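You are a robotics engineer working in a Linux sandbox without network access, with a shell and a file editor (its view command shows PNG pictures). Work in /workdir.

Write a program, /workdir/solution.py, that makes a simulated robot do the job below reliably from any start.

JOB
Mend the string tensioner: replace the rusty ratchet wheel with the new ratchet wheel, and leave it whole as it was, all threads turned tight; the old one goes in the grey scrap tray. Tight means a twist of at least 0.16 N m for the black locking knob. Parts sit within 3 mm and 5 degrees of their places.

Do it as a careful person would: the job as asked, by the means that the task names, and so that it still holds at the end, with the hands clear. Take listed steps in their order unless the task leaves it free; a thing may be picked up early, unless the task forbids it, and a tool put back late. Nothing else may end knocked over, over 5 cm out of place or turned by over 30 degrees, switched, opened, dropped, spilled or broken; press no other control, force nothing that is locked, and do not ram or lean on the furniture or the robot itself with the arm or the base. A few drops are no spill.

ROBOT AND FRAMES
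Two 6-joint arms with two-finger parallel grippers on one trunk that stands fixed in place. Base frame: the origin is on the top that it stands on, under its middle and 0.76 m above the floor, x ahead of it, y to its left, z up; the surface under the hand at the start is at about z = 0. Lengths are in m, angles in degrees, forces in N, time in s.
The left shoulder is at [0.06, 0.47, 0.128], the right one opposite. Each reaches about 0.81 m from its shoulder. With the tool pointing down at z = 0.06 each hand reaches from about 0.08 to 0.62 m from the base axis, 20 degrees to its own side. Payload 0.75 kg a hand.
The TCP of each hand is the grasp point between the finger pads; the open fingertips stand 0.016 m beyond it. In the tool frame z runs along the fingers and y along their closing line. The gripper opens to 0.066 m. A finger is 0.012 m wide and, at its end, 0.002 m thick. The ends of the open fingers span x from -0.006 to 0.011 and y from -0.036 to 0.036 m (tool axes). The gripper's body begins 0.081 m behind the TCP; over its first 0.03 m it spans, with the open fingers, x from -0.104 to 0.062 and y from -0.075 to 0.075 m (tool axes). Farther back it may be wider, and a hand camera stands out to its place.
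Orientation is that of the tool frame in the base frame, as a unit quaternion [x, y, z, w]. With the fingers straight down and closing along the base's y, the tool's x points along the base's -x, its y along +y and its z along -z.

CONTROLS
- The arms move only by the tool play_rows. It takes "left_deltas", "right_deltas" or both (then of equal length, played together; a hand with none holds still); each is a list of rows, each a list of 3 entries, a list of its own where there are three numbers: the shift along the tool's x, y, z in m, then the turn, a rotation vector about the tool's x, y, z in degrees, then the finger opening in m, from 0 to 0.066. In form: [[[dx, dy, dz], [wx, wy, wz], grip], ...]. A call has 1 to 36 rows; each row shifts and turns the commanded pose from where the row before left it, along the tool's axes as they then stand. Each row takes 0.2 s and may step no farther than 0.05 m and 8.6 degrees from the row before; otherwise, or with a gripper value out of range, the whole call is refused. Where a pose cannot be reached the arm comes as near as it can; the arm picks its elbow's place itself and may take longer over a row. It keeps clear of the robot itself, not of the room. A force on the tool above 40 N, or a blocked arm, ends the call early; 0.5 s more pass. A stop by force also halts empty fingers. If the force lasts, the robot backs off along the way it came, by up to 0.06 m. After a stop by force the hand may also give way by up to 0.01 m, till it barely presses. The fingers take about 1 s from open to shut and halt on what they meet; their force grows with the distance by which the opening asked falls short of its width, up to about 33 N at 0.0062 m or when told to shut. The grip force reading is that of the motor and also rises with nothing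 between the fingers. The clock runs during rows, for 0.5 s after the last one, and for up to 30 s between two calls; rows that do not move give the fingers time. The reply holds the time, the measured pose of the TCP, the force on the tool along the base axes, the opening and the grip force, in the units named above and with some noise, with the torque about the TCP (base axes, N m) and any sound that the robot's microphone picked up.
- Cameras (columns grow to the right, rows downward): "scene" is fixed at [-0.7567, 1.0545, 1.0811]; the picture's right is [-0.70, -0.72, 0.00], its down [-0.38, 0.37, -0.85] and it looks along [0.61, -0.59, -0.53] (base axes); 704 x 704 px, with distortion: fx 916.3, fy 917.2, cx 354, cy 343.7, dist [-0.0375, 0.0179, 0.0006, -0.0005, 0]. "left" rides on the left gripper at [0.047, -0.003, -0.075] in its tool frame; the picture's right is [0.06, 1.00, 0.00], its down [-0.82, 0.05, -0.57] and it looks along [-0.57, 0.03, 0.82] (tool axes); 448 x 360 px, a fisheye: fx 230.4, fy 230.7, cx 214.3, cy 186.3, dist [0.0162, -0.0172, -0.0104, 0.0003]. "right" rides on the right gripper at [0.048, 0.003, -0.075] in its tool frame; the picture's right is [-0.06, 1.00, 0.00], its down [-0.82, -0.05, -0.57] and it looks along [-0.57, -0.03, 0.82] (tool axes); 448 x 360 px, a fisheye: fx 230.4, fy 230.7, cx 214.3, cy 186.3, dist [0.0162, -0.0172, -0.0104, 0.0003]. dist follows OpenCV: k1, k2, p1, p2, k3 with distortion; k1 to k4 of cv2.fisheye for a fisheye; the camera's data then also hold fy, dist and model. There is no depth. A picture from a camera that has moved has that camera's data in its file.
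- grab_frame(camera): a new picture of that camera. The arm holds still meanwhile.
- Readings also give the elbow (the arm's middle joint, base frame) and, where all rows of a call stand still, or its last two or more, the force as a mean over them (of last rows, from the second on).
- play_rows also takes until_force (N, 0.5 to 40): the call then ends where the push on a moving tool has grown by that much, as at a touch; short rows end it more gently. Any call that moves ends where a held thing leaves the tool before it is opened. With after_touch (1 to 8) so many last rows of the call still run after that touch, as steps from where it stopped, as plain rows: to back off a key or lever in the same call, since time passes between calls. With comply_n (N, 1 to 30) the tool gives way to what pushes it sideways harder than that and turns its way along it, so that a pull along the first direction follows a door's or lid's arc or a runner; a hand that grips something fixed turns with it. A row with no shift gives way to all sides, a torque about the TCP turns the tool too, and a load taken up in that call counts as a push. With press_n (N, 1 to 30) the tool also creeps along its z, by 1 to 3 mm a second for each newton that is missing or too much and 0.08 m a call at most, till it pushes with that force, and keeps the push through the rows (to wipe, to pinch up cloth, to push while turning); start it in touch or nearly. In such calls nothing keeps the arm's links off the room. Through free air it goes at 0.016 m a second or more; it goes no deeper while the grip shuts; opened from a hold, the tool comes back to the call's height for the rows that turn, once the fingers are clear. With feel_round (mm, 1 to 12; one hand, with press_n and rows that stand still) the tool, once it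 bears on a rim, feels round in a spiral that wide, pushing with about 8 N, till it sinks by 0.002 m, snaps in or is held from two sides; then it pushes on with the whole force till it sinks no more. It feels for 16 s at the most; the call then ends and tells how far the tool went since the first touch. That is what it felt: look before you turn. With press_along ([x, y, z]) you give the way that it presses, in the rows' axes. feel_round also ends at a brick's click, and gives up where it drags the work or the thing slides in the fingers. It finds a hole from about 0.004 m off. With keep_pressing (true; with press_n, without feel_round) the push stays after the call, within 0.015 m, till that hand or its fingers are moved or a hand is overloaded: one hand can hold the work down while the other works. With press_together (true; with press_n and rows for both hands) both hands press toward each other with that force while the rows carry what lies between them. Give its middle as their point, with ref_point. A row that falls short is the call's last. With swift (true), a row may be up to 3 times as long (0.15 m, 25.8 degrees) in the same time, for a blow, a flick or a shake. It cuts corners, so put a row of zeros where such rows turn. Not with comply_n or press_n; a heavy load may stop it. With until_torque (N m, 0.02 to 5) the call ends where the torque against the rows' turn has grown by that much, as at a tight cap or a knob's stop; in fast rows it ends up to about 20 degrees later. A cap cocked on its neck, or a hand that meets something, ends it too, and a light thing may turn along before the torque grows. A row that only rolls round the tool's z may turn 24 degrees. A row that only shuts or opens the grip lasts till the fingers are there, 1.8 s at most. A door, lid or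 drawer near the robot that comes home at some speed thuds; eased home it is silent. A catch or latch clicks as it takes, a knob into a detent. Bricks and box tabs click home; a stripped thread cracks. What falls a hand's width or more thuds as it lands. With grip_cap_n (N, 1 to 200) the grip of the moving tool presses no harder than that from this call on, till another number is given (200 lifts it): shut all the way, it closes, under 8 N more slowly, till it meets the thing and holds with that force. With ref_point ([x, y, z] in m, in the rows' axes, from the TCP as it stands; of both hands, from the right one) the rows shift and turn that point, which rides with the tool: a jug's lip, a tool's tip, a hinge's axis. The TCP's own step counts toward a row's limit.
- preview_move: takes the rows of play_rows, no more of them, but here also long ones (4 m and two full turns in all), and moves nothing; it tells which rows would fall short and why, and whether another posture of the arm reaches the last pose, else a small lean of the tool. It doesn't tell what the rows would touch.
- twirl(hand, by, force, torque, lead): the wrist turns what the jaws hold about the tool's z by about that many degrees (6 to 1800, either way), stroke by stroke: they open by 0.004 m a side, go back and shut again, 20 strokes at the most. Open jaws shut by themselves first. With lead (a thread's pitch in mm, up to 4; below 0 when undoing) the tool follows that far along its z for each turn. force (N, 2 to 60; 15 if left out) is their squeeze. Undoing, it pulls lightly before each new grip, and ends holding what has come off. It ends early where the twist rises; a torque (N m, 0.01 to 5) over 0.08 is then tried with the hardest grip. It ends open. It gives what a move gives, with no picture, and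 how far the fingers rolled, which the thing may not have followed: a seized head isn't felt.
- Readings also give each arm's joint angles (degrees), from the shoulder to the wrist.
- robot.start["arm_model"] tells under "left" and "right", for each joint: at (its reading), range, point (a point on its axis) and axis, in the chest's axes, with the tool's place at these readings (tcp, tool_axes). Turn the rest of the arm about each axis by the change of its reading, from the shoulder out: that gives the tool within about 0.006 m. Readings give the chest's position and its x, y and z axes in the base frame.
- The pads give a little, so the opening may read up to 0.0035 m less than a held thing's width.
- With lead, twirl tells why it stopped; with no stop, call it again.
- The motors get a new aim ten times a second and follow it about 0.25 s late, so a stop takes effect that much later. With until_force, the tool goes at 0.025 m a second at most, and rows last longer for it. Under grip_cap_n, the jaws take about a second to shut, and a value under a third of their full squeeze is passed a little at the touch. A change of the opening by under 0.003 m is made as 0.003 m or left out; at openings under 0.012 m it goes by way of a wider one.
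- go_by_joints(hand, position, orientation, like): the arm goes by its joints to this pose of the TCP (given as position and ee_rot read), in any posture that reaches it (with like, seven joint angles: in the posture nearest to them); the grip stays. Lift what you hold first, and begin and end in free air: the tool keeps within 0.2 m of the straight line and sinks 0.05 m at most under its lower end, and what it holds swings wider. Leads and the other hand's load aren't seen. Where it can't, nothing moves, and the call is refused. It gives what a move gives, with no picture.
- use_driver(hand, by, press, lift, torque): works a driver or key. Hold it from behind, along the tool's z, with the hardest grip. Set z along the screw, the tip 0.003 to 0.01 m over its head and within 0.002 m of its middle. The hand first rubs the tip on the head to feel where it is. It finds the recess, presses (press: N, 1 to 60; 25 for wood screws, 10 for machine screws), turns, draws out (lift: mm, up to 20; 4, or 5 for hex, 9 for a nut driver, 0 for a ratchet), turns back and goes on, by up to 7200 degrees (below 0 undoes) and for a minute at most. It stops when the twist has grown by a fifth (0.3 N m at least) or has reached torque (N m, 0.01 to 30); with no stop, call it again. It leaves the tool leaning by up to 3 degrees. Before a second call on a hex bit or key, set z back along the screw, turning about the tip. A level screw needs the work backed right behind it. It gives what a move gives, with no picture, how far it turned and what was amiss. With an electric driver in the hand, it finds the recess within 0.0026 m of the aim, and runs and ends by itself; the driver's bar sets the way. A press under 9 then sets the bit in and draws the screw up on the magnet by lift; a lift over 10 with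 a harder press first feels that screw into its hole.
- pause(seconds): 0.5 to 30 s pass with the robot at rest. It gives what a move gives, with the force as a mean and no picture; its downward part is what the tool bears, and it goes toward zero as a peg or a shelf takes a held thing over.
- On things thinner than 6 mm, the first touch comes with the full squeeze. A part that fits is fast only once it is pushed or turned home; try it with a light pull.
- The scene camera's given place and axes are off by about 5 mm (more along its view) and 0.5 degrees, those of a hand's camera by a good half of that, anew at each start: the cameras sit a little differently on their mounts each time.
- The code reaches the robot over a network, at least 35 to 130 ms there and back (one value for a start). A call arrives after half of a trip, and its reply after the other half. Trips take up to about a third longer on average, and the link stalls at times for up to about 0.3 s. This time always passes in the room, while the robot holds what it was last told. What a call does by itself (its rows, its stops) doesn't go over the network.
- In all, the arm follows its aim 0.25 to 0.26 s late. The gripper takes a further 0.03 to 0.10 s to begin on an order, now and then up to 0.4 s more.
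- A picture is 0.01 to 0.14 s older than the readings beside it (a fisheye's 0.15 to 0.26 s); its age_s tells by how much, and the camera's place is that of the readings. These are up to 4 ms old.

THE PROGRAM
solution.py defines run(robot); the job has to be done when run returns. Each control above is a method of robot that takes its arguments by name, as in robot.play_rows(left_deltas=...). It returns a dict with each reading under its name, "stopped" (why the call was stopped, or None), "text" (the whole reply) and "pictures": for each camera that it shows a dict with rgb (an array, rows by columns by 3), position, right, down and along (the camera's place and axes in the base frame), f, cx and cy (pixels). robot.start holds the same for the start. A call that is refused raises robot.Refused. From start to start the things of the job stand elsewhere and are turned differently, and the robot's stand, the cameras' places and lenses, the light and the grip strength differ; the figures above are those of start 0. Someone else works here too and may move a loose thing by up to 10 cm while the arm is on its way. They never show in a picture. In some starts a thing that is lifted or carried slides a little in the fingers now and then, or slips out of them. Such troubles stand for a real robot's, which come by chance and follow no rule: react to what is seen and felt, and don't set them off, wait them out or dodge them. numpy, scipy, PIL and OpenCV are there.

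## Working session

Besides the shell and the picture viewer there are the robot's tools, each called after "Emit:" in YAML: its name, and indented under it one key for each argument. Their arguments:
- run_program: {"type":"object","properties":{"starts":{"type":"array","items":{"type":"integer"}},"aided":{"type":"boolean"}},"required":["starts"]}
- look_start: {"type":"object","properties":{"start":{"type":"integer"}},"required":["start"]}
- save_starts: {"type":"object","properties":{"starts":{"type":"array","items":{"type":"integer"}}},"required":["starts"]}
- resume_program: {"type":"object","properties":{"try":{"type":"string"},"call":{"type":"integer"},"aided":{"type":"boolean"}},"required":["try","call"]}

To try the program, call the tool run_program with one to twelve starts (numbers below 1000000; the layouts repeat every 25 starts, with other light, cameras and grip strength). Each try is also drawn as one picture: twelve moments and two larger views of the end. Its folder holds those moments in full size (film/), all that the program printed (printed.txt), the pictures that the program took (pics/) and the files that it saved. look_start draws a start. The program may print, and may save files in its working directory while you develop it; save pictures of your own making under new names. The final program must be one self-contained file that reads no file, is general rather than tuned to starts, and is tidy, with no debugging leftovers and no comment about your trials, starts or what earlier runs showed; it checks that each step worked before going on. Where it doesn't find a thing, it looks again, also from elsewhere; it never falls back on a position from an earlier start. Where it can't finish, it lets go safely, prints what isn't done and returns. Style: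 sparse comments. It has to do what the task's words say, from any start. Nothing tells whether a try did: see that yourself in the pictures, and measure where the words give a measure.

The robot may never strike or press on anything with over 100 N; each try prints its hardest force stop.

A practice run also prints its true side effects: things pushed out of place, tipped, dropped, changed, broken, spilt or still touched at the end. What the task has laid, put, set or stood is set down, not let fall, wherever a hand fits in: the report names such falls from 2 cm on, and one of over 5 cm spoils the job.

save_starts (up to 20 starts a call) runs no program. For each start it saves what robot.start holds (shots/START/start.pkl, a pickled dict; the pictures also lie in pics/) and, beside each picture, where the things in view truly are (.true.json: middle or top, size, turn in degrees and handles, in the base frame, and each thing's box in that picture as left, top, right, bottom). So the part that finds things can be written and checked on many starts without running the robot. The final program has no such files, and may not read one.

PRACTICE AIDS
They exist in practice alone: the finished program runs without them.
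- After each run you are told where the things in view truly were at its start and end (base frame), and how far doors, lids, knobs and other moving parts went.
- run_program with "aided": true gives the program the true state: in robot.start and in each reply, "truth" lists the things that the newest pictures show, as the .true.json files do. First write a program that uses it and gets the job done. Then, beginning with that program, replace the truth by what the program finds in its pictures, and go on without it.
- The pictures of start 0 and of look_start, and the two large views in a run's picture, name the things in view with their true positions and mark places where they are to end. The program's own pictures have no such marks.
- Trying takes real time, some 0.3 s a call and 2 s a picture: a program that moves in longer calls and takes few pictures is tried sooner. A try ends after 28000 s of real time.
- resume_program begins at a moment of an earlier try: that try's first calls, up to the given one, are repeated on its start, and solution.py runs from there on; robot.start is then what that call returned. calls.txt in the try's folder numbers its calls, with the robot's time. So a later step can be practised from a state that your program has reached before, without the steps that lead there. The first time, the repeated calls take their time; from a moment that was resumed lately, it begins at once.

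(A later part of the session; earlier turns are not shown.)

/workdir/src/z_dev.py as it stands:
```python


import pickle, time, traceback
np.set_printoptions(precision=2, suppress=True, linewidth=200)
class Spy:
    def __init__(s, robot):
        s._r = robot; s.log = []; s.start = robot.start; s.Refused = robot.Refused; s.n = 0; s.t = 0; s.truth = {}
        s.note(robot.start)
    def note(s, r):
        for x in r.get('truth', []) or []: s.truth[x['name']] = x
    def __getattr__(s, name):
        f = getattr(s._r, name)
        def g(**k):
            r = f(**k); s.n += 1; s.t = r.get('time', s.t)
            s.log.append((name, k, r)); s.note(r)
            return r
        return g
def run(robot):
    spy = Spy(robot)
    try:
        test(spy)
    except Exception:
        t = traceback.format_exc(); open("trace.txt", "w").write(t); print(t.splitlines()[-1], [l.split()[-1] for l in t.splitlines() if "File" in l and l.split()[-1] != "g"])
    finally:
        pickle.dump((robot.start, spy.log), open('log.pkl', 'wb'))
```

```bash
cd /workdir && ls && ls src runs && cat mk.sh && cat src/a_arm.py
```

```text
an1.py
an10.py
an11.py
an12.py
an13.py
an14.py
an15.py
an16.py
an17.py
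an18.py
an19.py
an2.py
an20.py
an21.py
an22.py
an23.py
an24.py
an25.py
an26.py
an27.py
an28.py
an29.py
an3.py
an4.py
an5.py
an6.py
an7.py
an8.py
an9.py
brief.sh
calls.py
core.py
kin.py
mk.sh
off.py
pics
replay.py
runs
sheet.py
shots
solution.py
src
start0
v
vis0.py
runs:
003_start0
004_start0
004_start4
004_start9
005_start9
006_start9
007_start9
008_start9
009_start9
010_start9
011_start9
012_start15
012_start17
012_start2
012_start22
012_start24
012_start3
012_start8
013_start0
014_start9
015_start9
016_start17
016_start2
016_start24
016_start4
017_start17
017_start2
017_start24
017_start4

src:
a_arm.py
b_view.py
c_edges.py
d_calibrate.py
e_things.py
f_bench.py
g_job.py
t1.py
t2.py
t3.py
t4.py
t5.py
t6.py
t7.py
t8.py
tj.py
z_dev.py
#!/bin/bash
cd /workdir; cat src/[a-h]_*.py src/$1.py src/z_dev.py > solution.py; cat src/[a-h]_*.py > core.py; python3 -c "import solution"
"""Mend the string tensioner: swap the rusty ratchet wheel for the new one."""
import copy

import cv2
import numpy as np
from scipy.optimize import least_squares
from scipy.spatial.transform import Rotation

UP = np.array([0.0, 0.0, 1.0])
LEVEL = np.eye(3)
DOWN = np.diag([-1.0, 1.0, -1.0])
OPEN = 0.066
TIPS = np.array([0.003, 0.0, 0.016])  # between the fingertips, in tool axes
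JOINTS = [0, 1, 3, 4, 5, 6]


class Trouble(Exception):
    pass


def rot(vector):
    return Rotation.from_rotvec(vector).as_matrix()


def rotvec(matrix):
    return Rotation.from_matrix(matrix).as_rotvec()


def unit(v):
    return v / np.linalg.norm(v, axis=-1, keepdims=True)


def wrap(angle, period=2 * np.pi):
    return (angle + period / 2) % period - period / 2


def at(xy, z):
    return np.array([xy[0], xy[1], z])


def toward(yaw):
    return np.array([np.cos(yaw), np.sin(yaw)])


def apart(a, b):
    return np.linalg.norm(np.asarray(a)[..., :2] - np.asarray(b)[..., :2], axis=-1)


def pointing_down(yaw):
    """The tool pointing down, its camera looking toward yaw and its fingers closing across it."""
    return rot(UP * yaw) @ DOWN


def turn_onto(a, b):
    axis = np.cross(a, b)
    return rot(axis * np.arctan2(np.linalg.norm(axis), a @ b) / (np.linalg.norm(axis) + 1e-12))


def given_pose(picture):
    axes = np.array([picture["right"], picture["down"], picture["along"]]).T
    return rot(rotvec(axes)), np.array(picture["position"], float)


class Arm:
    """One arm, driven in true poses: its joint offsets and joint friction are taken into account."""

    def __init__(self, robot, side):
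        self.robot, self.side = robot, side
        model = robot.start["arm_model"][side]
        chest = np.array(robot.start["chest position"])
        self.q0 = np.radians(model["at"])[JOINTS]
        self.limits = np.radians(model["range"])[JOINTS]
        self.points = np.array(model["point"])[JOINTS] + chest
        self.axes = unit(np.array(model["axis"])[JOINTS])
        self.p0 = np.array(model["tcp"]) + chest
        self.R0 = rot(rotvec(np.array(model["tool_axes"]).T))
        self.foot = at(self.points[0], 0.0)
        R, t = given_pose(robot.start["pictures"][side])
        self.eye_R, self.eye_t = self.R0.T @ R, self.R0.T @ (t - self.p0)
        # Offsets of five joints, the foot's turn and shift, the camera mount's turn and shift.
        self.errors = np.zeros(17)
        self.trim = np.zeros((2, 6))
        self.grip, self.holds = OPEN, None
        self.read(robot.start)
        self.command = self.q.copy()

    def fk(self, q, jacobian=False):
        R, t, axes, points = np.eye(3), np.zeros(3), [], []
        for axis, point, r in zip(self.axes, self.points, rot(self.axes * (q - self.q0)[:, None])):
            axes.append(R @ axis)
            points.append(R @ point + t)
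            t = t + R @ (point - r @ point)
            R = R @ r
        p = R @ self.p0 + t
        if not jacobian:
            return p, R @ self.R0
        axes = np.array(axes)
        return p, R @ self.R0, np.vstack([np.cross(axes, p - np.array(points)).T, axes.T])

    def ik(self, p, R, q):
        q = q.copy()
        for _ in range(60):
            now_p, now_R, J = self.fk(q, True)
            miss = np.r_[p - now_p, rotvec(R @ now_R.T)]
            if np.abs(miss).max() < 1e-6:
                return q
            step = np.linalg.solve(J.T @ J + 1e-6 * np.eye(6), J.T @ miss)
            q += step * min(1.0, 0.25 / np.abs(step).max())
        raise Trouble(f"the {self.side} arm cannot reach {np.round(p, 3)}")

    def true_pose(self, q, errors):
        p, R = self.fk(q + np.r_[0.0, errors[:5]])
        lean = rot(errors[5:8])
        return self.foot + errors[8:11] + lean @ (p - self.foot), lean @ R

    def joints_for(self, p, R, near):
        offsets, lean = np.r_[0.0, self.errors[:5]], rot(self.errors[5:8])
        return self.ik(self.foot + lean.T @ (p - self.foot - self.errors[8:11]), lean.T @ R, near + offsets) - offsets

    def shift_frame(self, seen, true, turn):
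        """Moves the arm's idea of the room, so that what it saw at one place lies at another."""
        turn = rot(UP * turn)
        self.errors[5:8] = rotvec(turn @ rot(self.errors[5:8]))
        self.errors[8:11] = at(true, 0.0) + turn @ (self.foot + self.errors[8:11] - at(seen, 0.0)) - self.foot
        self.read(self.reply)

    def read(self, reply):
        self.reply = reply
        q = np.radians(reply[self.side + "_joint angles"])[JOINTS]
        p, _, J = self.fk(q, True)
        miss = np.array(reply[self.side + "_position"]) - p
        self.q = q + np.linalg.solve(J[:3].T @ J[:3] + 0.02 * np.eye(6), J[:3].T @ miss)
        self.p, self.R = self.true_pose(self.q, self.errors)
        self.width = reply[self.side + "_gripper_width"]
        self.force = np.array(reply.get(self.side + "_mean force", reply[self.side + "_wrist_force"]))
        return reply

    def heading(self, xy):
        return np.arctan2(xy[1] - self.foot[1], xy[0] - self.foot[0])

    def upright(self, xy, turn=0.0):
        return pointing_down(self.heading(xy) + turn)

    def lean_and_turn(self, p, R):
        lean = turn_onto(-UP, R[:, 2])
        ahead = -(lean.T @ R)[:, 0]
        return rotvec(lean), wrap(np.arctan2(ahead[1], ahead[0]) - self.heading(p))

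    def distance(self, xy):
        return apart(xy, self.foot + self.errors[8:11])

    def beyond(self, xy, z):
        """How far a place lies outside the reach of the hand pointing down."""
        return self.distance(xy) - np.interp(z, [0.075, 0.165, 0.2, 0.25], [0.578, 0.55, 0.53, 0.495])

    def nearest(self, xy, z):
        shift = np.clip(0.0, self.beyond(xy, z), self.distance(xy) - 0.16)
        return at(xy[:2] - shift * toward(self.heading(xy)), z)

    def lag(self, q, way):
        """Where each joint comes to rest beside its command after moving the given way."""
        load = 0.49 * np.sin(q[1] + 0.2) + 0.3 * np.sin(q[1] + q[2])
        ahead = np.radians([-0.18, -0.45 + 1.2 * load, 0.15, -0.2, -0.35, -0.1])
        back = np.radians([0.1, 0.55 + 3.3 * load, 0.9, 0.15, 0.25, 0.1])
        return np.where(way > 0, ahead + self.trim[0], back + self.trim[1])

    def play(self, commands, **options):
        rows = []
        p, R = self.fk(self.command)
        for command in commands:
            to_p, to_R = self.fk(command)
            shift, turn = R.T @ (to_p - p), np.degrees(rotvec(R.T @ to_R))
            n = int(max(np.linalg.norm(shift) / 0.049, np.linalg.norm(turn) / 8.5)) + 1
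            part = rot(np.radians(turn) / n)
            for _ in range(n):
                rows.append([(shift / n).tolist(), (turn / n).tolist(), self.grip])
                shift = part.T @ shift
            p, R = to_p, to_R
        self.command = commands[-1].copy()
        return self.send(rows, **options)

    def send(self, rows, **options):
        for i in range(0, len(rows), 36):
            reply = self.read(self.robot.play_rows(**{self.side + "_deltas": rows[i:i + 36]}, **options))
            if reply["stopped"]:
                self.sync()
                return reply["stopped"]
        return None

    def follow(self, poses, step=0.03, rest=2, **options):
        """Goes through true poses in straight lines; returns why it was stopped, if it was."""
        p, R, path = self.p, self.R, [self.q]
        for to_p, to_R in poses:
            turn = rotvec(R.T @ to_R)
            n = int(max(np.linalg.norm(to_p - p) / step, np.linalg.norm(turn) / np.radians(6.5))) + 1
            for k in np.arange(1, n + 1) / n:
                path.append(self.joints_for(p + k * (to_p - p), R @ rot(k * turn), path[-1]))
            p, R = to_p, to_R
        return self.trace(path[1:], rest, **options)

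    def trace(self, path, rest=2, **options):
        """Leads each joint's command by its friction; a joint that need hardly move is left at rest."""
        anchor, way = self.q.copy(), np.zeros(6)
        command, commands = self.command.copy(), []
        for q in path:
            ahead = (q - anchor) * way > 0
            moves = ahead | (np.abs(q - anchor) > np.radians([0.12, 0.1, 0.12, 0.25, 0.15, 0.3]))
            way, anchor = np.where(moves, np.sign(q - anchor), way), np.where(moves, q, anchor)
            command = np.where(moves, q - self.lag(q, way), command)
            commands.append(command)
        return self.play(commands + [command] * rest, **options)

    def go(self, p, R, **options):
        return self.follow([(np.asarray(p, float), R)], **options)

    def aim(self, p, R, within=0.0006):
        """Comes down to a pose with a run-up of every joint, anew till friction is allowed for."""
        goal = self.joints_for(p, R, self.q)
        run = self.joints_for(p + UP * 0.01, R, goal) - goal
        run = np.where(run >= 0, 1, -1) * np.maximum(np.abs(run), np.radians(0.8))
        run[[0, 3, 5]] = np.radians([0.8, 1.0, 1.0])
        for _ in range(4):
            self.trace([goal + k * run for k in (1.0, 1.0, 0.75, 0.5, 0.25, 0.0)], rest=3)
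            if apart(self.p, p) < within:
                return
            self.trim[(run > 0).astype(int), range(6)] += np.clip(0.8 * (self.q - goal), -0.005, 0.005)

    def roll(self, angle, pace=24.0, **options):
        """Turns the last joint alone; above 0 is clockwise seen from above."""
        n = int(abs(np.degrees(angle)) / pace) + 1
        self.command[5] += angle * np.sign(self.axes[5] @ self.R0[:, 2])
        rows = [[[0, 0, 0], [0, 0, np.degrees(angle) / n], self.grip]] * n + [[[0, 0, 0], [0, 0, 0], self.grip]]
        return self.send(rows, **options)

    def sync(self):
        """Makes the robot's commanded pose a known one: the pose that the arm is in."""
        self.command = self.q.copy()
        p, R = self.fk(self.command)
        self.read(self.robot.go_by_joints(hand=self.side, position=p.tolist(), like=self.reply[self.side + "_joint angles"],
                                          orientation=Rotation.from_matrix(R).as_quat().tolist()))

    def set_grip(self, width, rest=2, **options):
        self.grip = float(np.clip(width, 0.0, OPEN))
        return self.play([self.command] * (1 + rest), **options)

    def look(self):
        return View(self.robot.grab_frame(camera=self.side)["pictures"][self.side], self)
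```

```bash
cd /workdir && cat src/f_bench.py src/g_job.py
```

```text
HOVER, LOW = 0.165, 0.075  # heights of the TCP over the spindle and over the open table


def hand_gap(points, p, R, inner):
    """About how near the open hand comes to some points; its fingers will close in to inner."""
    x, y, z = ((points - p) @ R).T
    back = TIPS[2] - z
    finger = np.max([-back, np.abs(x - TIPS[0]) - 0.006 - 0.1 * back, inner - np.abs(y),
                     0.85 * (np.abs(y) - 0.036 - 0.6 * back)], 0)
    body = np.max([z + 0.07, np.abs(x + 0.021) - 0.083, np.abs(y) - 0.075], 0)
    return np.minimum(finger, body).min()


def slab(low, high, z):
    return Grid(low, np.add(high, 0.001), 0.004).points(z).reshape(-1, 3)


class Bench:
    """What is known of the things on the table."""

    def __init__(self):
        self.parts = make_parts()
        self.base = Box("tensioner base", 0.1885, 0.123, 0.019, -1, 0.008)
        self.tray = Box("grey scrap tray", 0.118, 0.098, 0.031, 0, 0.012)
        self.board = Box("spare part board", 0.09, 0.09, 0.008, -1, 0.004)
        self.spindle = None
        self.bare = np.zeros(TABLE.x.shape, np.uint8)

    def safe_height(self, xy):
        return np.clip(HOVER - 1.1 * (apart(xy, self.spindle) - 0.06), LOW, HOVER)

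    def on_spindle(self, part):
        return part.p is not None and apart(part.p, self.spindle) < 0.01

    def seat(self, part):
        return at(self.spindle, part.seat + part.height)

    def others(self, part):
        return [other for other in self.parts if other is not part and other.p is not None]

    def claimed(self, part, p):
        """Whether another part is known to be at a place."""
        return any(np.linalg.norm(p - other.p) < 0.02 for other in self.others(part))

    def obstacles(self, part):
        """Clouds of points on all that stands round a part."""
        base, tray, board = self.base, self.tray, self.board
        clouds = [other.hull(other.p, other.R) for other in self.others(part)]
        clouds += [at(part.p, 0.0) + slab((-0.05, -0.05), (0.05, 0.05), 0.0),
                   at(self.spindle, 0.0) + np.vstack([ring(0.005, z).points for z in np.arange(0.02, 0.125, 0.01)]),
                   base.p + slab(-base.size / 2, base.size / 2, 0.0) @ base.R.T,
                   tray.p + np.vstack([tray.edge.points, tray.edge.raised(-0.015).points]) @ tray.R.T]
        if board.p is not None:
            clouds += [board.p + slab(-board.size / 2, board.size / 2, 0.0) @ board.R.T,
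                       board.p + ring(0.005, 0.012).points]
        return clouds

    def grip_axes(self, arm, part):
        """The tool's axes for taking a part."""
        if self.on_spindle(part):
            return self.spindle_axes(arm)
        clouds, choices = self.obstacles(part), []
        for turn in np.radians(np.arange(-135, 136, 7.5)):
            R = turn_onto(UP, part.R[:, 2]) @ arm.upright(part.p, turn)
            p = part.p - R @ part.grip
            crowding = sum(np.exp(-hand_gap(cloud, p, R, part.radius - 0.002) / 0.005) for cloud in clouds)
            choices.append((crowding + 0.02 * turn ** 2, turn, R))
        return min(choices)[2]

    def spindle_axes(self, arm):
        """Fingers across the base, where they miss its pawl and post."""
        return arm.upright(self.spindle, wrap(self.base.yaw - arm.heading(self.spindle), np.pi))

    def free_spot(self, part, arms, near):
        """A bare place for a part that these arms reach, as near to another as may be."""
        xy = TABLE.points(0.0)[::4, ::4, :2]
        room = cv2.distanceTransform(self.bare, cv2.DIST_L2, 5)[::4, ::4] * TABLE.cell
        gaps = [room - 0.035, apart(xy, (0, 0)) - 0.16, apart(xy, self.spindle) - 0.14, xy[..., 0] - 0.04]
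        gaps += [box.distance(xy) - part.radius - 0.028 for box in (self.base, self.tray, self.board)
                 if box.p is not None]
        gaps += [apart(xy, other.p) - other.radius - part.radius - 0.03 for other in self.others(part)]
        for arm in arms:
            gaps += [arm.distance(xy) - 0.17, -5 * (arm.beyond(xy, LOW) + 0.008)]
        cost = apart(xy, near) + sum((np.minimum(gap, 0) / 0.015) ** 2 for gap in gaps)
        return xy[np.unravel_index(np.argmin(cost), cost.shape)].astype(float)


SURVEY = ((0.27, 0.33, 0.25, 0), (0.12, 0.24, 0.22, 0), (0.2, 0.27, 0.17, -45), (0.3, 0.2, 0.2, 45),
          (0.19, 0.12, 0.25, 0), (0.24, 0.08, 0.2, -45), (0.22, 0.03, 0.21, 40))
PITCH = 0.00125
STROKE = np.radians(330)
CLIMB = PITCH * STROKE / (2 * np.pi)
SQUEEZE = 20


class Lost(Trouble):
    """A part is no longer where it was."""


class Job(Bench):
    def __init__(self, robot):
        super().__init__()
        self.robot = robot
        self.arms = self.left, self.right = Arm(robot, "left"), Arm(robot, "right")
        self.rusty, self.new, *self.spacers, self.knob = self.parts
        self.active = None

    # Moving

    def move(self, arm, poses, **options):
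        stopped = arm.follow(poses, **options)
        if stopped and arm.holds:
            self.check_hold(arm)
        if stopped and "until_force" not in options:
            raise Trouble(f"the {arm.side} arm was stopped: {stopped}")
        return stopped

    def lower(self, arm, p, R, force=8):
        """Comes down to a pose; False if something is in the way. Joint friction alone can stop it once or twice."""
        for more in (0, 3, 5):
            if not self.move(arm, [(p, R)], step=0.005, until_force=force + more) or arm.p[2] < p[2] + 0.005:
                return True
        return False

    def travel(self, arm, p, R):
        """Goes to a pose by the near side of the table, low over the cloth and high over the tensioner."""
        if self.active not in (None, arm):
            self.retire(self.active)
        self.active = arm
        corners = [arm.p[:2], p[:2]]
        inner, outer = sorted(corners, key=lambda xy: abs(xy[1]))
        if outer[0] > inner[0] + 0.04 and apart(inner, outer) > 0.15:
            corners.insert(1, np.array([inner[0] + 0.03, outer[1]]))
        marks = np.r_[0.0, np.cumsum(apart(corners[1:], corners[:-1]))]
        ends = arm.lean_and_turn(arm.p, arm.R), arm.lean_and_turn(p, R)
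        near = marks[-1] < 0.02 and abs(ends[0][1] - ends[1][1]) < 0.3
        poses = []
        for k in np.linspace(0.0, 1.0, int(max(marks[-1] / 0.025, abs(ends[0][1] - ends[1][1]) / 0.5)) + 2):
            way = k * marks[-1]
            xy = np.array([np.interp(way, marks, axis) for axis in np.transpose(corners)])
            lean, turn = ((1 - k) * a + k * b for a, b in zip(*ends))
            z = max(0.0 if near else self.safe_height(xy), arm.p[2] - way, p[2] - (marks[-1] - way))
            poses.append((arm.nearest(xy, z), rot(lean) @ arm.upright(xy, turn)))
        self.move(arm, poses + [(p, R)], rest=3)

    def retire(self, arm):
        home = np.array([0.2, 0.36 * np.sign(arm.foot[1]), 0.2])
        if self.spindle is None:
            self.move(arm, [(arm.nearest(arm.p, 0.2), arm.R), (home, arm.upright(home))], step=0.045)
        else:
            self.travel(arm, home, arm.upright(home))
        self.active = None

    def nearest_arm(self, *places):
        return min(self.arms, key=lambda arm: max(map(arm.distance, places)) - 0.03 * (arm is self.right))

    def worker(self, *places):
        """An arm that reaches all these places, if there is one."""
        arm = self.nearest_arm(*places)
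        margin = 0.012 * (arm is self.left)
        return arm if all(arm.beyond(p, self.safe_height(p)) < -margin for p in places) else None

    # Finding things

    def survey(self, arm, around, span):
        """Calibrates an arm and finds the tensioner as that arm sees it."""
        side, views = np.sign(arm.foot[1]), []

        def look_from(p, turn):
            self.move(arm, [(p, arm.upright(p, np.radians(side * turn)))], step=0.045, rest=3)
            views.append(arm.look())

        def knob_over(p, views):
            return self.knob.fit(views, at(p, 0.133), LEVEL, [0.004, 0.004, 0.001, 0, 0, 0])

        def knob_score(p):
            return np.mean(sorted(knob_over(p, [view])[2] for view in views)[-2:])

        for shift in (0.0, -0.03, -0.015):
            for x, y, z, turn in SURVEY:
                look_from(np.array([x + shift, side * (y + shift), z]), turn)
            if not calibrate(arm, views):
                continue
            p, R, score = max(self.base.seek(views, around, span), key=lambda fit: fit[2] + knob_score(fit[0]))
            if score + knob_score(p) < 0.88:
                continue
            for turn in (50, -50) if arm.beyond(p, 0.175) < 0.03 else (10, -10):
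                look_from(arm.nearest(p, 0.175), turn)
            calibrate(arm, views)
            top, _, score = knob_over(p, views[-2:])
            if score > 0.35:
                self.base.p, self.base.R, _ = self.base.fit(views[-3:], p, R)
                self.retire(arm)
                return views, top, self.base.yaw
        raise Trouble("the tensioner was not found")

    def find_things(self):
        left_views, seen, seen_yaw = self.survey(self.left, np.array([0.22, -0.03]), 0.25)
        right_views, top, yaw = self.survey(self.right, seen, 0.12)
        self.left.shift_frame(seen, top, wrap(yaw - seen_yaw, np.pi))
        for view in left_views:
            view.place(self.left.errors)
        self.spindle = top[:2]
        self.bare = bare_cloth(left_views) | bare_cloth(right_views)
        for part in [self.rusty, self.knob] + self.spacers:
            part.p = self.seat(part)
        self.tray.p, self.tray.R, score = self.tray.seek(right_views, np.array([0.25, -0.33]), 0.22)[0]
        if score < 0.55:
            self.locate(self.tray, self.right, 0.55)
        self.new.p, self.new.R, score = max(
            [(at((0.22, 0.22), 0.02), LEVEL, 0.0)] + [fit for view in left_views[:5] for fit in self.new.seek(view)
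                                                     if not self.claimed(self.new, fit[0])], key=lambda fit: fit[2])
        p, R, borne = self.board.seek(left_views, self.new.p, 0.1)[0]
        if borne > 0.45:
            self.board.p, self.board.R = p, R
        if score < 0.42:
            self.search(self.new)

    def look_round(self, arm, place, z=0.18):
        views, p = [], arm.nearest(place, z)
        for turn in np.radians([-110, 0, 110]):
            self.travel(arm, p, arm.upright(p, turn))
            views.append(arm.look())
        return views

    def locate(self, box, arm, needed):
        """Finds the tray or the base anew."""
        place = box.p
        for z in (0.2, 0.24):
            p, R, score = box.seek(self.look_round(arm, place, z), box.p, 0.15)[0]
            if score > needed:
                box.p, box.R = p, R
                return
            place = p
        raise Trouble(f"the {box.name} was not found")

    def refit(self, part, view, spread):
        """Takes a part's pose from a close view; gives how far it lay from where it was thought to be."""
        threaded = self.on_spindle(part)
        level = [spread, spread, spread / 2, 0, 0, 0]
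        p, R, score = part.fit([view], part.p, part.R, level if threaded else level[:3] + [0.1, 0.1, 0])
        if score < 0.33:
            raise Lost(part)
        if not threaded and R[2, 2] > np.cos(np.radians(7)):
            p, R, _ = part.fit([view], p, LEVEL, level, reach=4)
        moved = np.linalg.norm(p - part.p)
        part.p, part.R = p, R
        return moved

    def confirm(self, part, p, R):
        """Looks at a place from two sides for a part standing there."""
        arm, views = self.nearest_arm(p), []
        over = arm.nearest(p, max(self.safe_height(p), p[2] + 0.07))
        for turn in np.radians([-40, 40]):
            self.travel(arm, over, arm.upright(over, turn))
            views.append(arm.look())
        p, R, score = max((part.fit(views, start, R, [0.004] * 3 + [0.12, 0.12, 0], reach=10)
                           for start in (p, at(p, part.height))), key=lambda fit: fit[2])
        if score > 0.42 and p[2] > part.height - 0.004:
            part.p, part.R = p, R
        return part.p is not None

    def search(self, part):
        """Looks for a part: on the spindle, round where it was, and then all over the table."""
        last, part.p, tried = part.p, None, []
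        if apart(last, self.spindle) < 0.08 and self.confirm(part, self.seat(part), LEVEL):
            return
        for place in [last] + [last[:2] + 0.12 * toward(a) for a in np.radians([180, -60, 60])] + [
                (x, y) for y in (-0.15, -0.3, 0.15, 0.3) for x in (0.12, 0.28)]:
            place = np.array([np.clip(place[0], 0.1, max(0.28, last[0])), place[1]])
            views = self.look_round(self.nearest_arm(place), place)
            guesses = sorted((fit for view in views for fit in part.seek(view)), key=lambda fit: -fit[2])
            for p, R, score in guesses:
                if score > 0.44 and not self.claimed(part, p) and all(apart(p, other) > 0.01 for other in tried):
                    if self.confirm(part, p, R):
                        return
                    tried.append(p)
        part.p = last
        raise Trouble(f"the {part.name} was not found")

    def review(self):
        """Makes sure of all parts that lie loose."""
        for part in self.parts:
            last = part.p
            if not self.on_spindle(part):
                part.p = None
                if not self.confirm(part, last, part.R):
                    part.p = last
                    self.search(part)

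    # Holding things

    def check_hold(self, arm):
        if arm.width > 0.012:
            arm.play([arm.command] * 4)
        if arm.width < 0.012:
            part, arm.holds = arm.holds, None
            part.p = arm.p.copy()
            arm.set_grip(OPEN)
            raise Lost(part)

    def in_hand(self, arm):
        """Sees how the held part lies in the fingers."""
        part, view, best = arm.holds, arm.look(), 0.3
        for shift, tilt in [((0, 0), 0.0), ((0, 0.004), 0.0), ((0, 0.008), 0.0), ((0, -0.004), 0.0),
                            ((0.004, 0), 0.0), ((-0.004, 0), 0.0), ((0, 0), 0.2), ((0, 0), -0.2)]:
            p = view.tool_p + view.tool_R @ (part.held_p + [shift[0], 0, shift[1]])
            R = view.tool_R @ rot([0, tilt, 0]) @ part.held_R
            p, R, score = part.fit([view], p, R, [0.003, 0.001, 0.002, 0.01, 0.1, 0])
            if score > best + 0.03:
                best, part.p, part.R = score, p, R
        if best == 0.3 or arm.width < 0.012:
            self.check_hold(arm)
            part.p, part.R = view.tool_p + view.tool_R @ part.held_p, view.tool_R @ part.held_R
        part.held_p, part.held_R = (part.p - view.tool_p) @ view.tool_R, view.tool_R.T @ part.R
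        return view.without(part.hull(part.p, part.R, 0.002))

    def holding_pose(self, arm, bottom, R):
        """The tool's pose, near R, with which the part it holds stands level on a point."""
        part = arm.holds
        if (R @ part.held_R)[2, 2] < np.cos(np.radians(4)):
            R = turn_onto(R @ part.held_R[:, 2], UP) @ R
        return bottom + UP * part.height - R @ part.held_p, R

    def reach_round(self, arm, part, wanted=None):
        """Brings the open fingers round a part."""
        threaded = self.on_spindle(part)
        for _ in range(4):
            R = self.grip_axes(arm, part) if wanted is None else wanted
            self.travel(arm, at(self.spindle, HOVER) if threaded else part.p - R @ part.grip - 0.05 * R[:, 2], R)
            before = part.R[:, 2]
            if self.refit(part, arm.look(), 0.004) < 0.005 and before @ part.R[:, 2] > 0.995:
                break
        if threaded and np.linalg.norm(part.p - self.seat(part)) < 0.003:
            part.p = self.seat(part)
        for _ in range(3):
            p = part.p - R @ part.grip
            self.move(arm, [(p - (0.015 if threaded else 0.035) * R[:, 2], R)], step=0.012)
            if threaded:
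                self.move(arm, [(p, R)], step=0.005)
            elif not self.lower(arm, p, R):
                self.move(arm, [(p - 0.05 * R[:, 2], R)])
                self.review()
                break
            view = arm.look()
            self.refit(part, view, 0.002)
            part.held_p, part.held_R = (part.p - view.tool_p) @ view.tool_R, DOWN
            if np.abs(part.held_p - part.grip).max() < 0.003:
                return
        raise Lost(part)

    def let_go(self, arm):
        part, arm.holds = arm.holds, None
        part.p, part.R = arm.p + arm.R @ part.held_p, LEVEL
        arm.set_grip(OPEN)
        self.move(arm, [(arm.p - 0.035 * arm.R[:, 2], arm.R)], step=0.015)
        self.refit(part, arm.look(), 0.002)

    def take(self, arm, part):
        self.reach_round(arm, part)
        threaded = self.on_spindle(part)
        arm.set_grip(0.0, grip_cap_n=SQUEEZE)
        arm.holds = part
        self.check_hold(arm)
        self.move(arm, [(at(arm.p, HOVER) if threaded else arm.p - 0.025 * arm.R[:, 2], arm.R)], step=0.012)

    def set_down(self, arm, spot, R):
        """Lowers the held part from over a spot and lets it go; not if something is in the way."""
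        self.move(arm, [(arm.p - UP * 0.008, arm.R)], step=0.004)
        if not self.lower(arm, *self.holding_pose(arm, spot - UP * 0.001, R)):
            self.move(arm, [self.holding_pose(arm, spot + UP * 0.04, R)])
            return False
        self.let_go(arm)
        return True

    def lay_aside(self, arm, arms, near):
        part = arm.holds
        for attempt in range(4):
            spot = at(self.free_spot(part, arms, near), 0.0)
            part.p, part.R = spot + UP * part.height, LEVEL
            R = self.grip_axes(arm, part)
            self.travel(arm, *self.holding_pose(arm, spot + UP * 0.04, R))
            self.in_hand(arm)
            if self.set_down(arm, spot, R):
                return self.review() if attempt else None
            self.bare[apart(TABLE.points(0.0), spot) < 0.05] = 0
        raise Trouble(f"there is no room for the {part.name}")

    # The steps of the job

    def persist(self, part, step):
        for _ in range(6):
            try:
                return step(part)
            except Lost as lost:
                print(f"Looking for the {lost.args[0].name}.")
                self.search(lost.args[0])
        raise Trouble(f"the {part.name} could not be held")

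    def bring(self, part, goal):
        """Takes a part with an arm that reaches the goal; the other arm hands it over if need be."""
        if not self.worker(part.p, goal):
            arm = self.nearest_arm(part.p)
            self.take(arm, part)
            self.lay_aside(arm, self.arms, (0.15, 0.0))
        arm = self.worker(part.p, goal)
        if not arm:
            raise Trouble(f"the {part.name} is out of reach")
        self.take(arm, part)
        return arm

    def park(self, part):
        if self.base.distance(part.p) > part.radius + 0.005:
            return
        arm = self.nearest_arm(part.p)
        if part is self.knob and self.on_spindle(part):
            self.unscrew(arm)
        else:
            self.take(arm, part)
        self.lay_aside(arm, [arm], (0.1, 0.2 * np.sign(arm.foot[1])))

    def scrap(self, part):
        tray = self.tray
        if tray.distance(part.p, -0.02) == 0 and part.p[2] < 0.025:
            return
        arm = self.bring(part, tray.p)
        for _ in range(4):
            R = arm.upright(tray.p, wrap(tray.yaw + np.pi / 2 - arm.heading(tray.p), np.pi))
            self.travel(arm, *self.holding_pose(arm, at(tray.p, 0.06), R))
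            p, turned, score = tray.fit([self.in_hand(arm)], tray.p, tray.R, reach=8)
            if score > 0.5:
                tray.p, tray.R = p, turned
                if self.set_down(arm, at(tray.p, 0.004), R):
                    return
            self.locate(tray, arm, 0.55)
        raise Trouble("the rusty wheel does not go into the tray")

    def enter(self, arm, R, depth):
        """Feels the held part onto the spindle's tip."""
        part = arm.holds
        self.travel(arm, *self.holding_pose(arm, at(self.spindle, SPINDLE_TIP + 0.02), R))
        for offset in [np.zeros(2)] * 2 + [0.002 * toward(a) for a in np.radians([0, 180, 90, 270])]:
            self.in_hand(arm)
            p, tool = self.holding_pose(arm, at(self.spindle + offset, SPINDLE_TIP + 0.004), R)
            arm.aim(p, tool)
            self.move(arm, [(p - UP * (depth + 0.006), tool)], step=0.002, until_force=8)
            self.in_hand(arm)
            if part.p[2] - part.height < SPINDLE_TIP - depth + 0.003:
                return
            self.move(arm, [(arm.p + UP * 0.016, arm.R)], step=0.008)
        raise Trouble(f"the {part.name} does not go onto the spindle")

    def seated(self, part):
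        return self.on_spindle(part) and abs(part.p[2] - self.seat(part)[2]) < 0.0025

    def mount(self, part):
        if self.seated(part):
            return
        arm = self.bring(part, self.spindle)
        R = self.spindle_axes(arm)
        self.enter(arm, R, 0.012)
        self.lower(arm, *self.holding_pose(arm, at(self.spindle, part.seat - 0.002), R), force=10)
        self.let_go(arm)
        if not self.seated(part):
            raise Lost(part)

    def next_stroke(self, arm, way, p):
        arm.set_grip(0.046, rest=0)
        arm.roll(-way * STROKE)
        if abs(arm.p[2] - p[2]) > 0.0018:
            self.move(arm, [(p, arm.R)], step=0.002)
        arm.set_grip(0.0, rest=1, grip_cap_n=SQUEEZE)

    def unscrew(self, arm):
        knob = self.knob
        self.reach_round(arm, knob, arm.upright(self.spindle, -STROKE / 2))
        arm.set_grip(0.0, grip_cap_n=SQUEEZE)
        top = at(self.spindle, knob.p[2])
        for _ in range(14):
            arm.roll(-STROKE)
            top[2] = min(top[2] + CLIMB, 0.141)
            if top[2] > 0.1385:
                command, knob.held_p = arm.command.copy(), (top - arm.p) @ arm.R
                self.move(arm, [(arm.p + UP * 0.004, arm.R)], step=0.002)
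                if arm.force[2] > -11 and not self.move(arm, [(at(arm.p, HOVER), arm.R)], step=0.003, until_force=9):
                    arm.holds = knob
                    return self.check_hold(arm)
                arm.play([command] * 2)
            self.next_stroke(arm, -1, top + UP * knob.grip[2])
        raise Trouble("the knob does not come off")

    def screw_on(self, knob):
        arm = self.bring(knob, self.spindle)
        self.enter(arm, arm.upright(self.spindle, STROKE / 2), 0.006)
        arm.holds = None
        top = at(self.spindle, knob.p[2])
        for _ in range(12):
            if arm.roll(STROKE, until_torque=0.12):
                break
            top[2] = max(top[2] - CLIMB, 0.133)
            self.next_stroke(arm, 1, top + UP * knob.grip[2])
            arm.look()  #DEV
        arm.read(self.robot.twirl(hand=arm.side, by=90, force=30, torque=0.3, lead=PITCH * 1000))
        arm.sync()
        arm.set_grip(OPEN)
        self.move(arm, [(at(arm.p, HOVER), arm.R)], step=0.012)
        knob.p = self.seat(knob)
        self.refit(knob, arm.look(), 0.002)

    def steps(self):
        return ([(part, self.park) for part in [self.knob] + self.spacers[::-1]] + [(self.rusty, self.scrap)]
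                + [(part, self.mount) for part in [self.new] + self.spacers] + [(self.knob, self.screw_on)])

    def run(self):
        for arm in self.arms:
            arm.sync()
        self.find_things()
        for part, step in self.steps():
            self.persist(part, step)
        self.retire(self.active)
```

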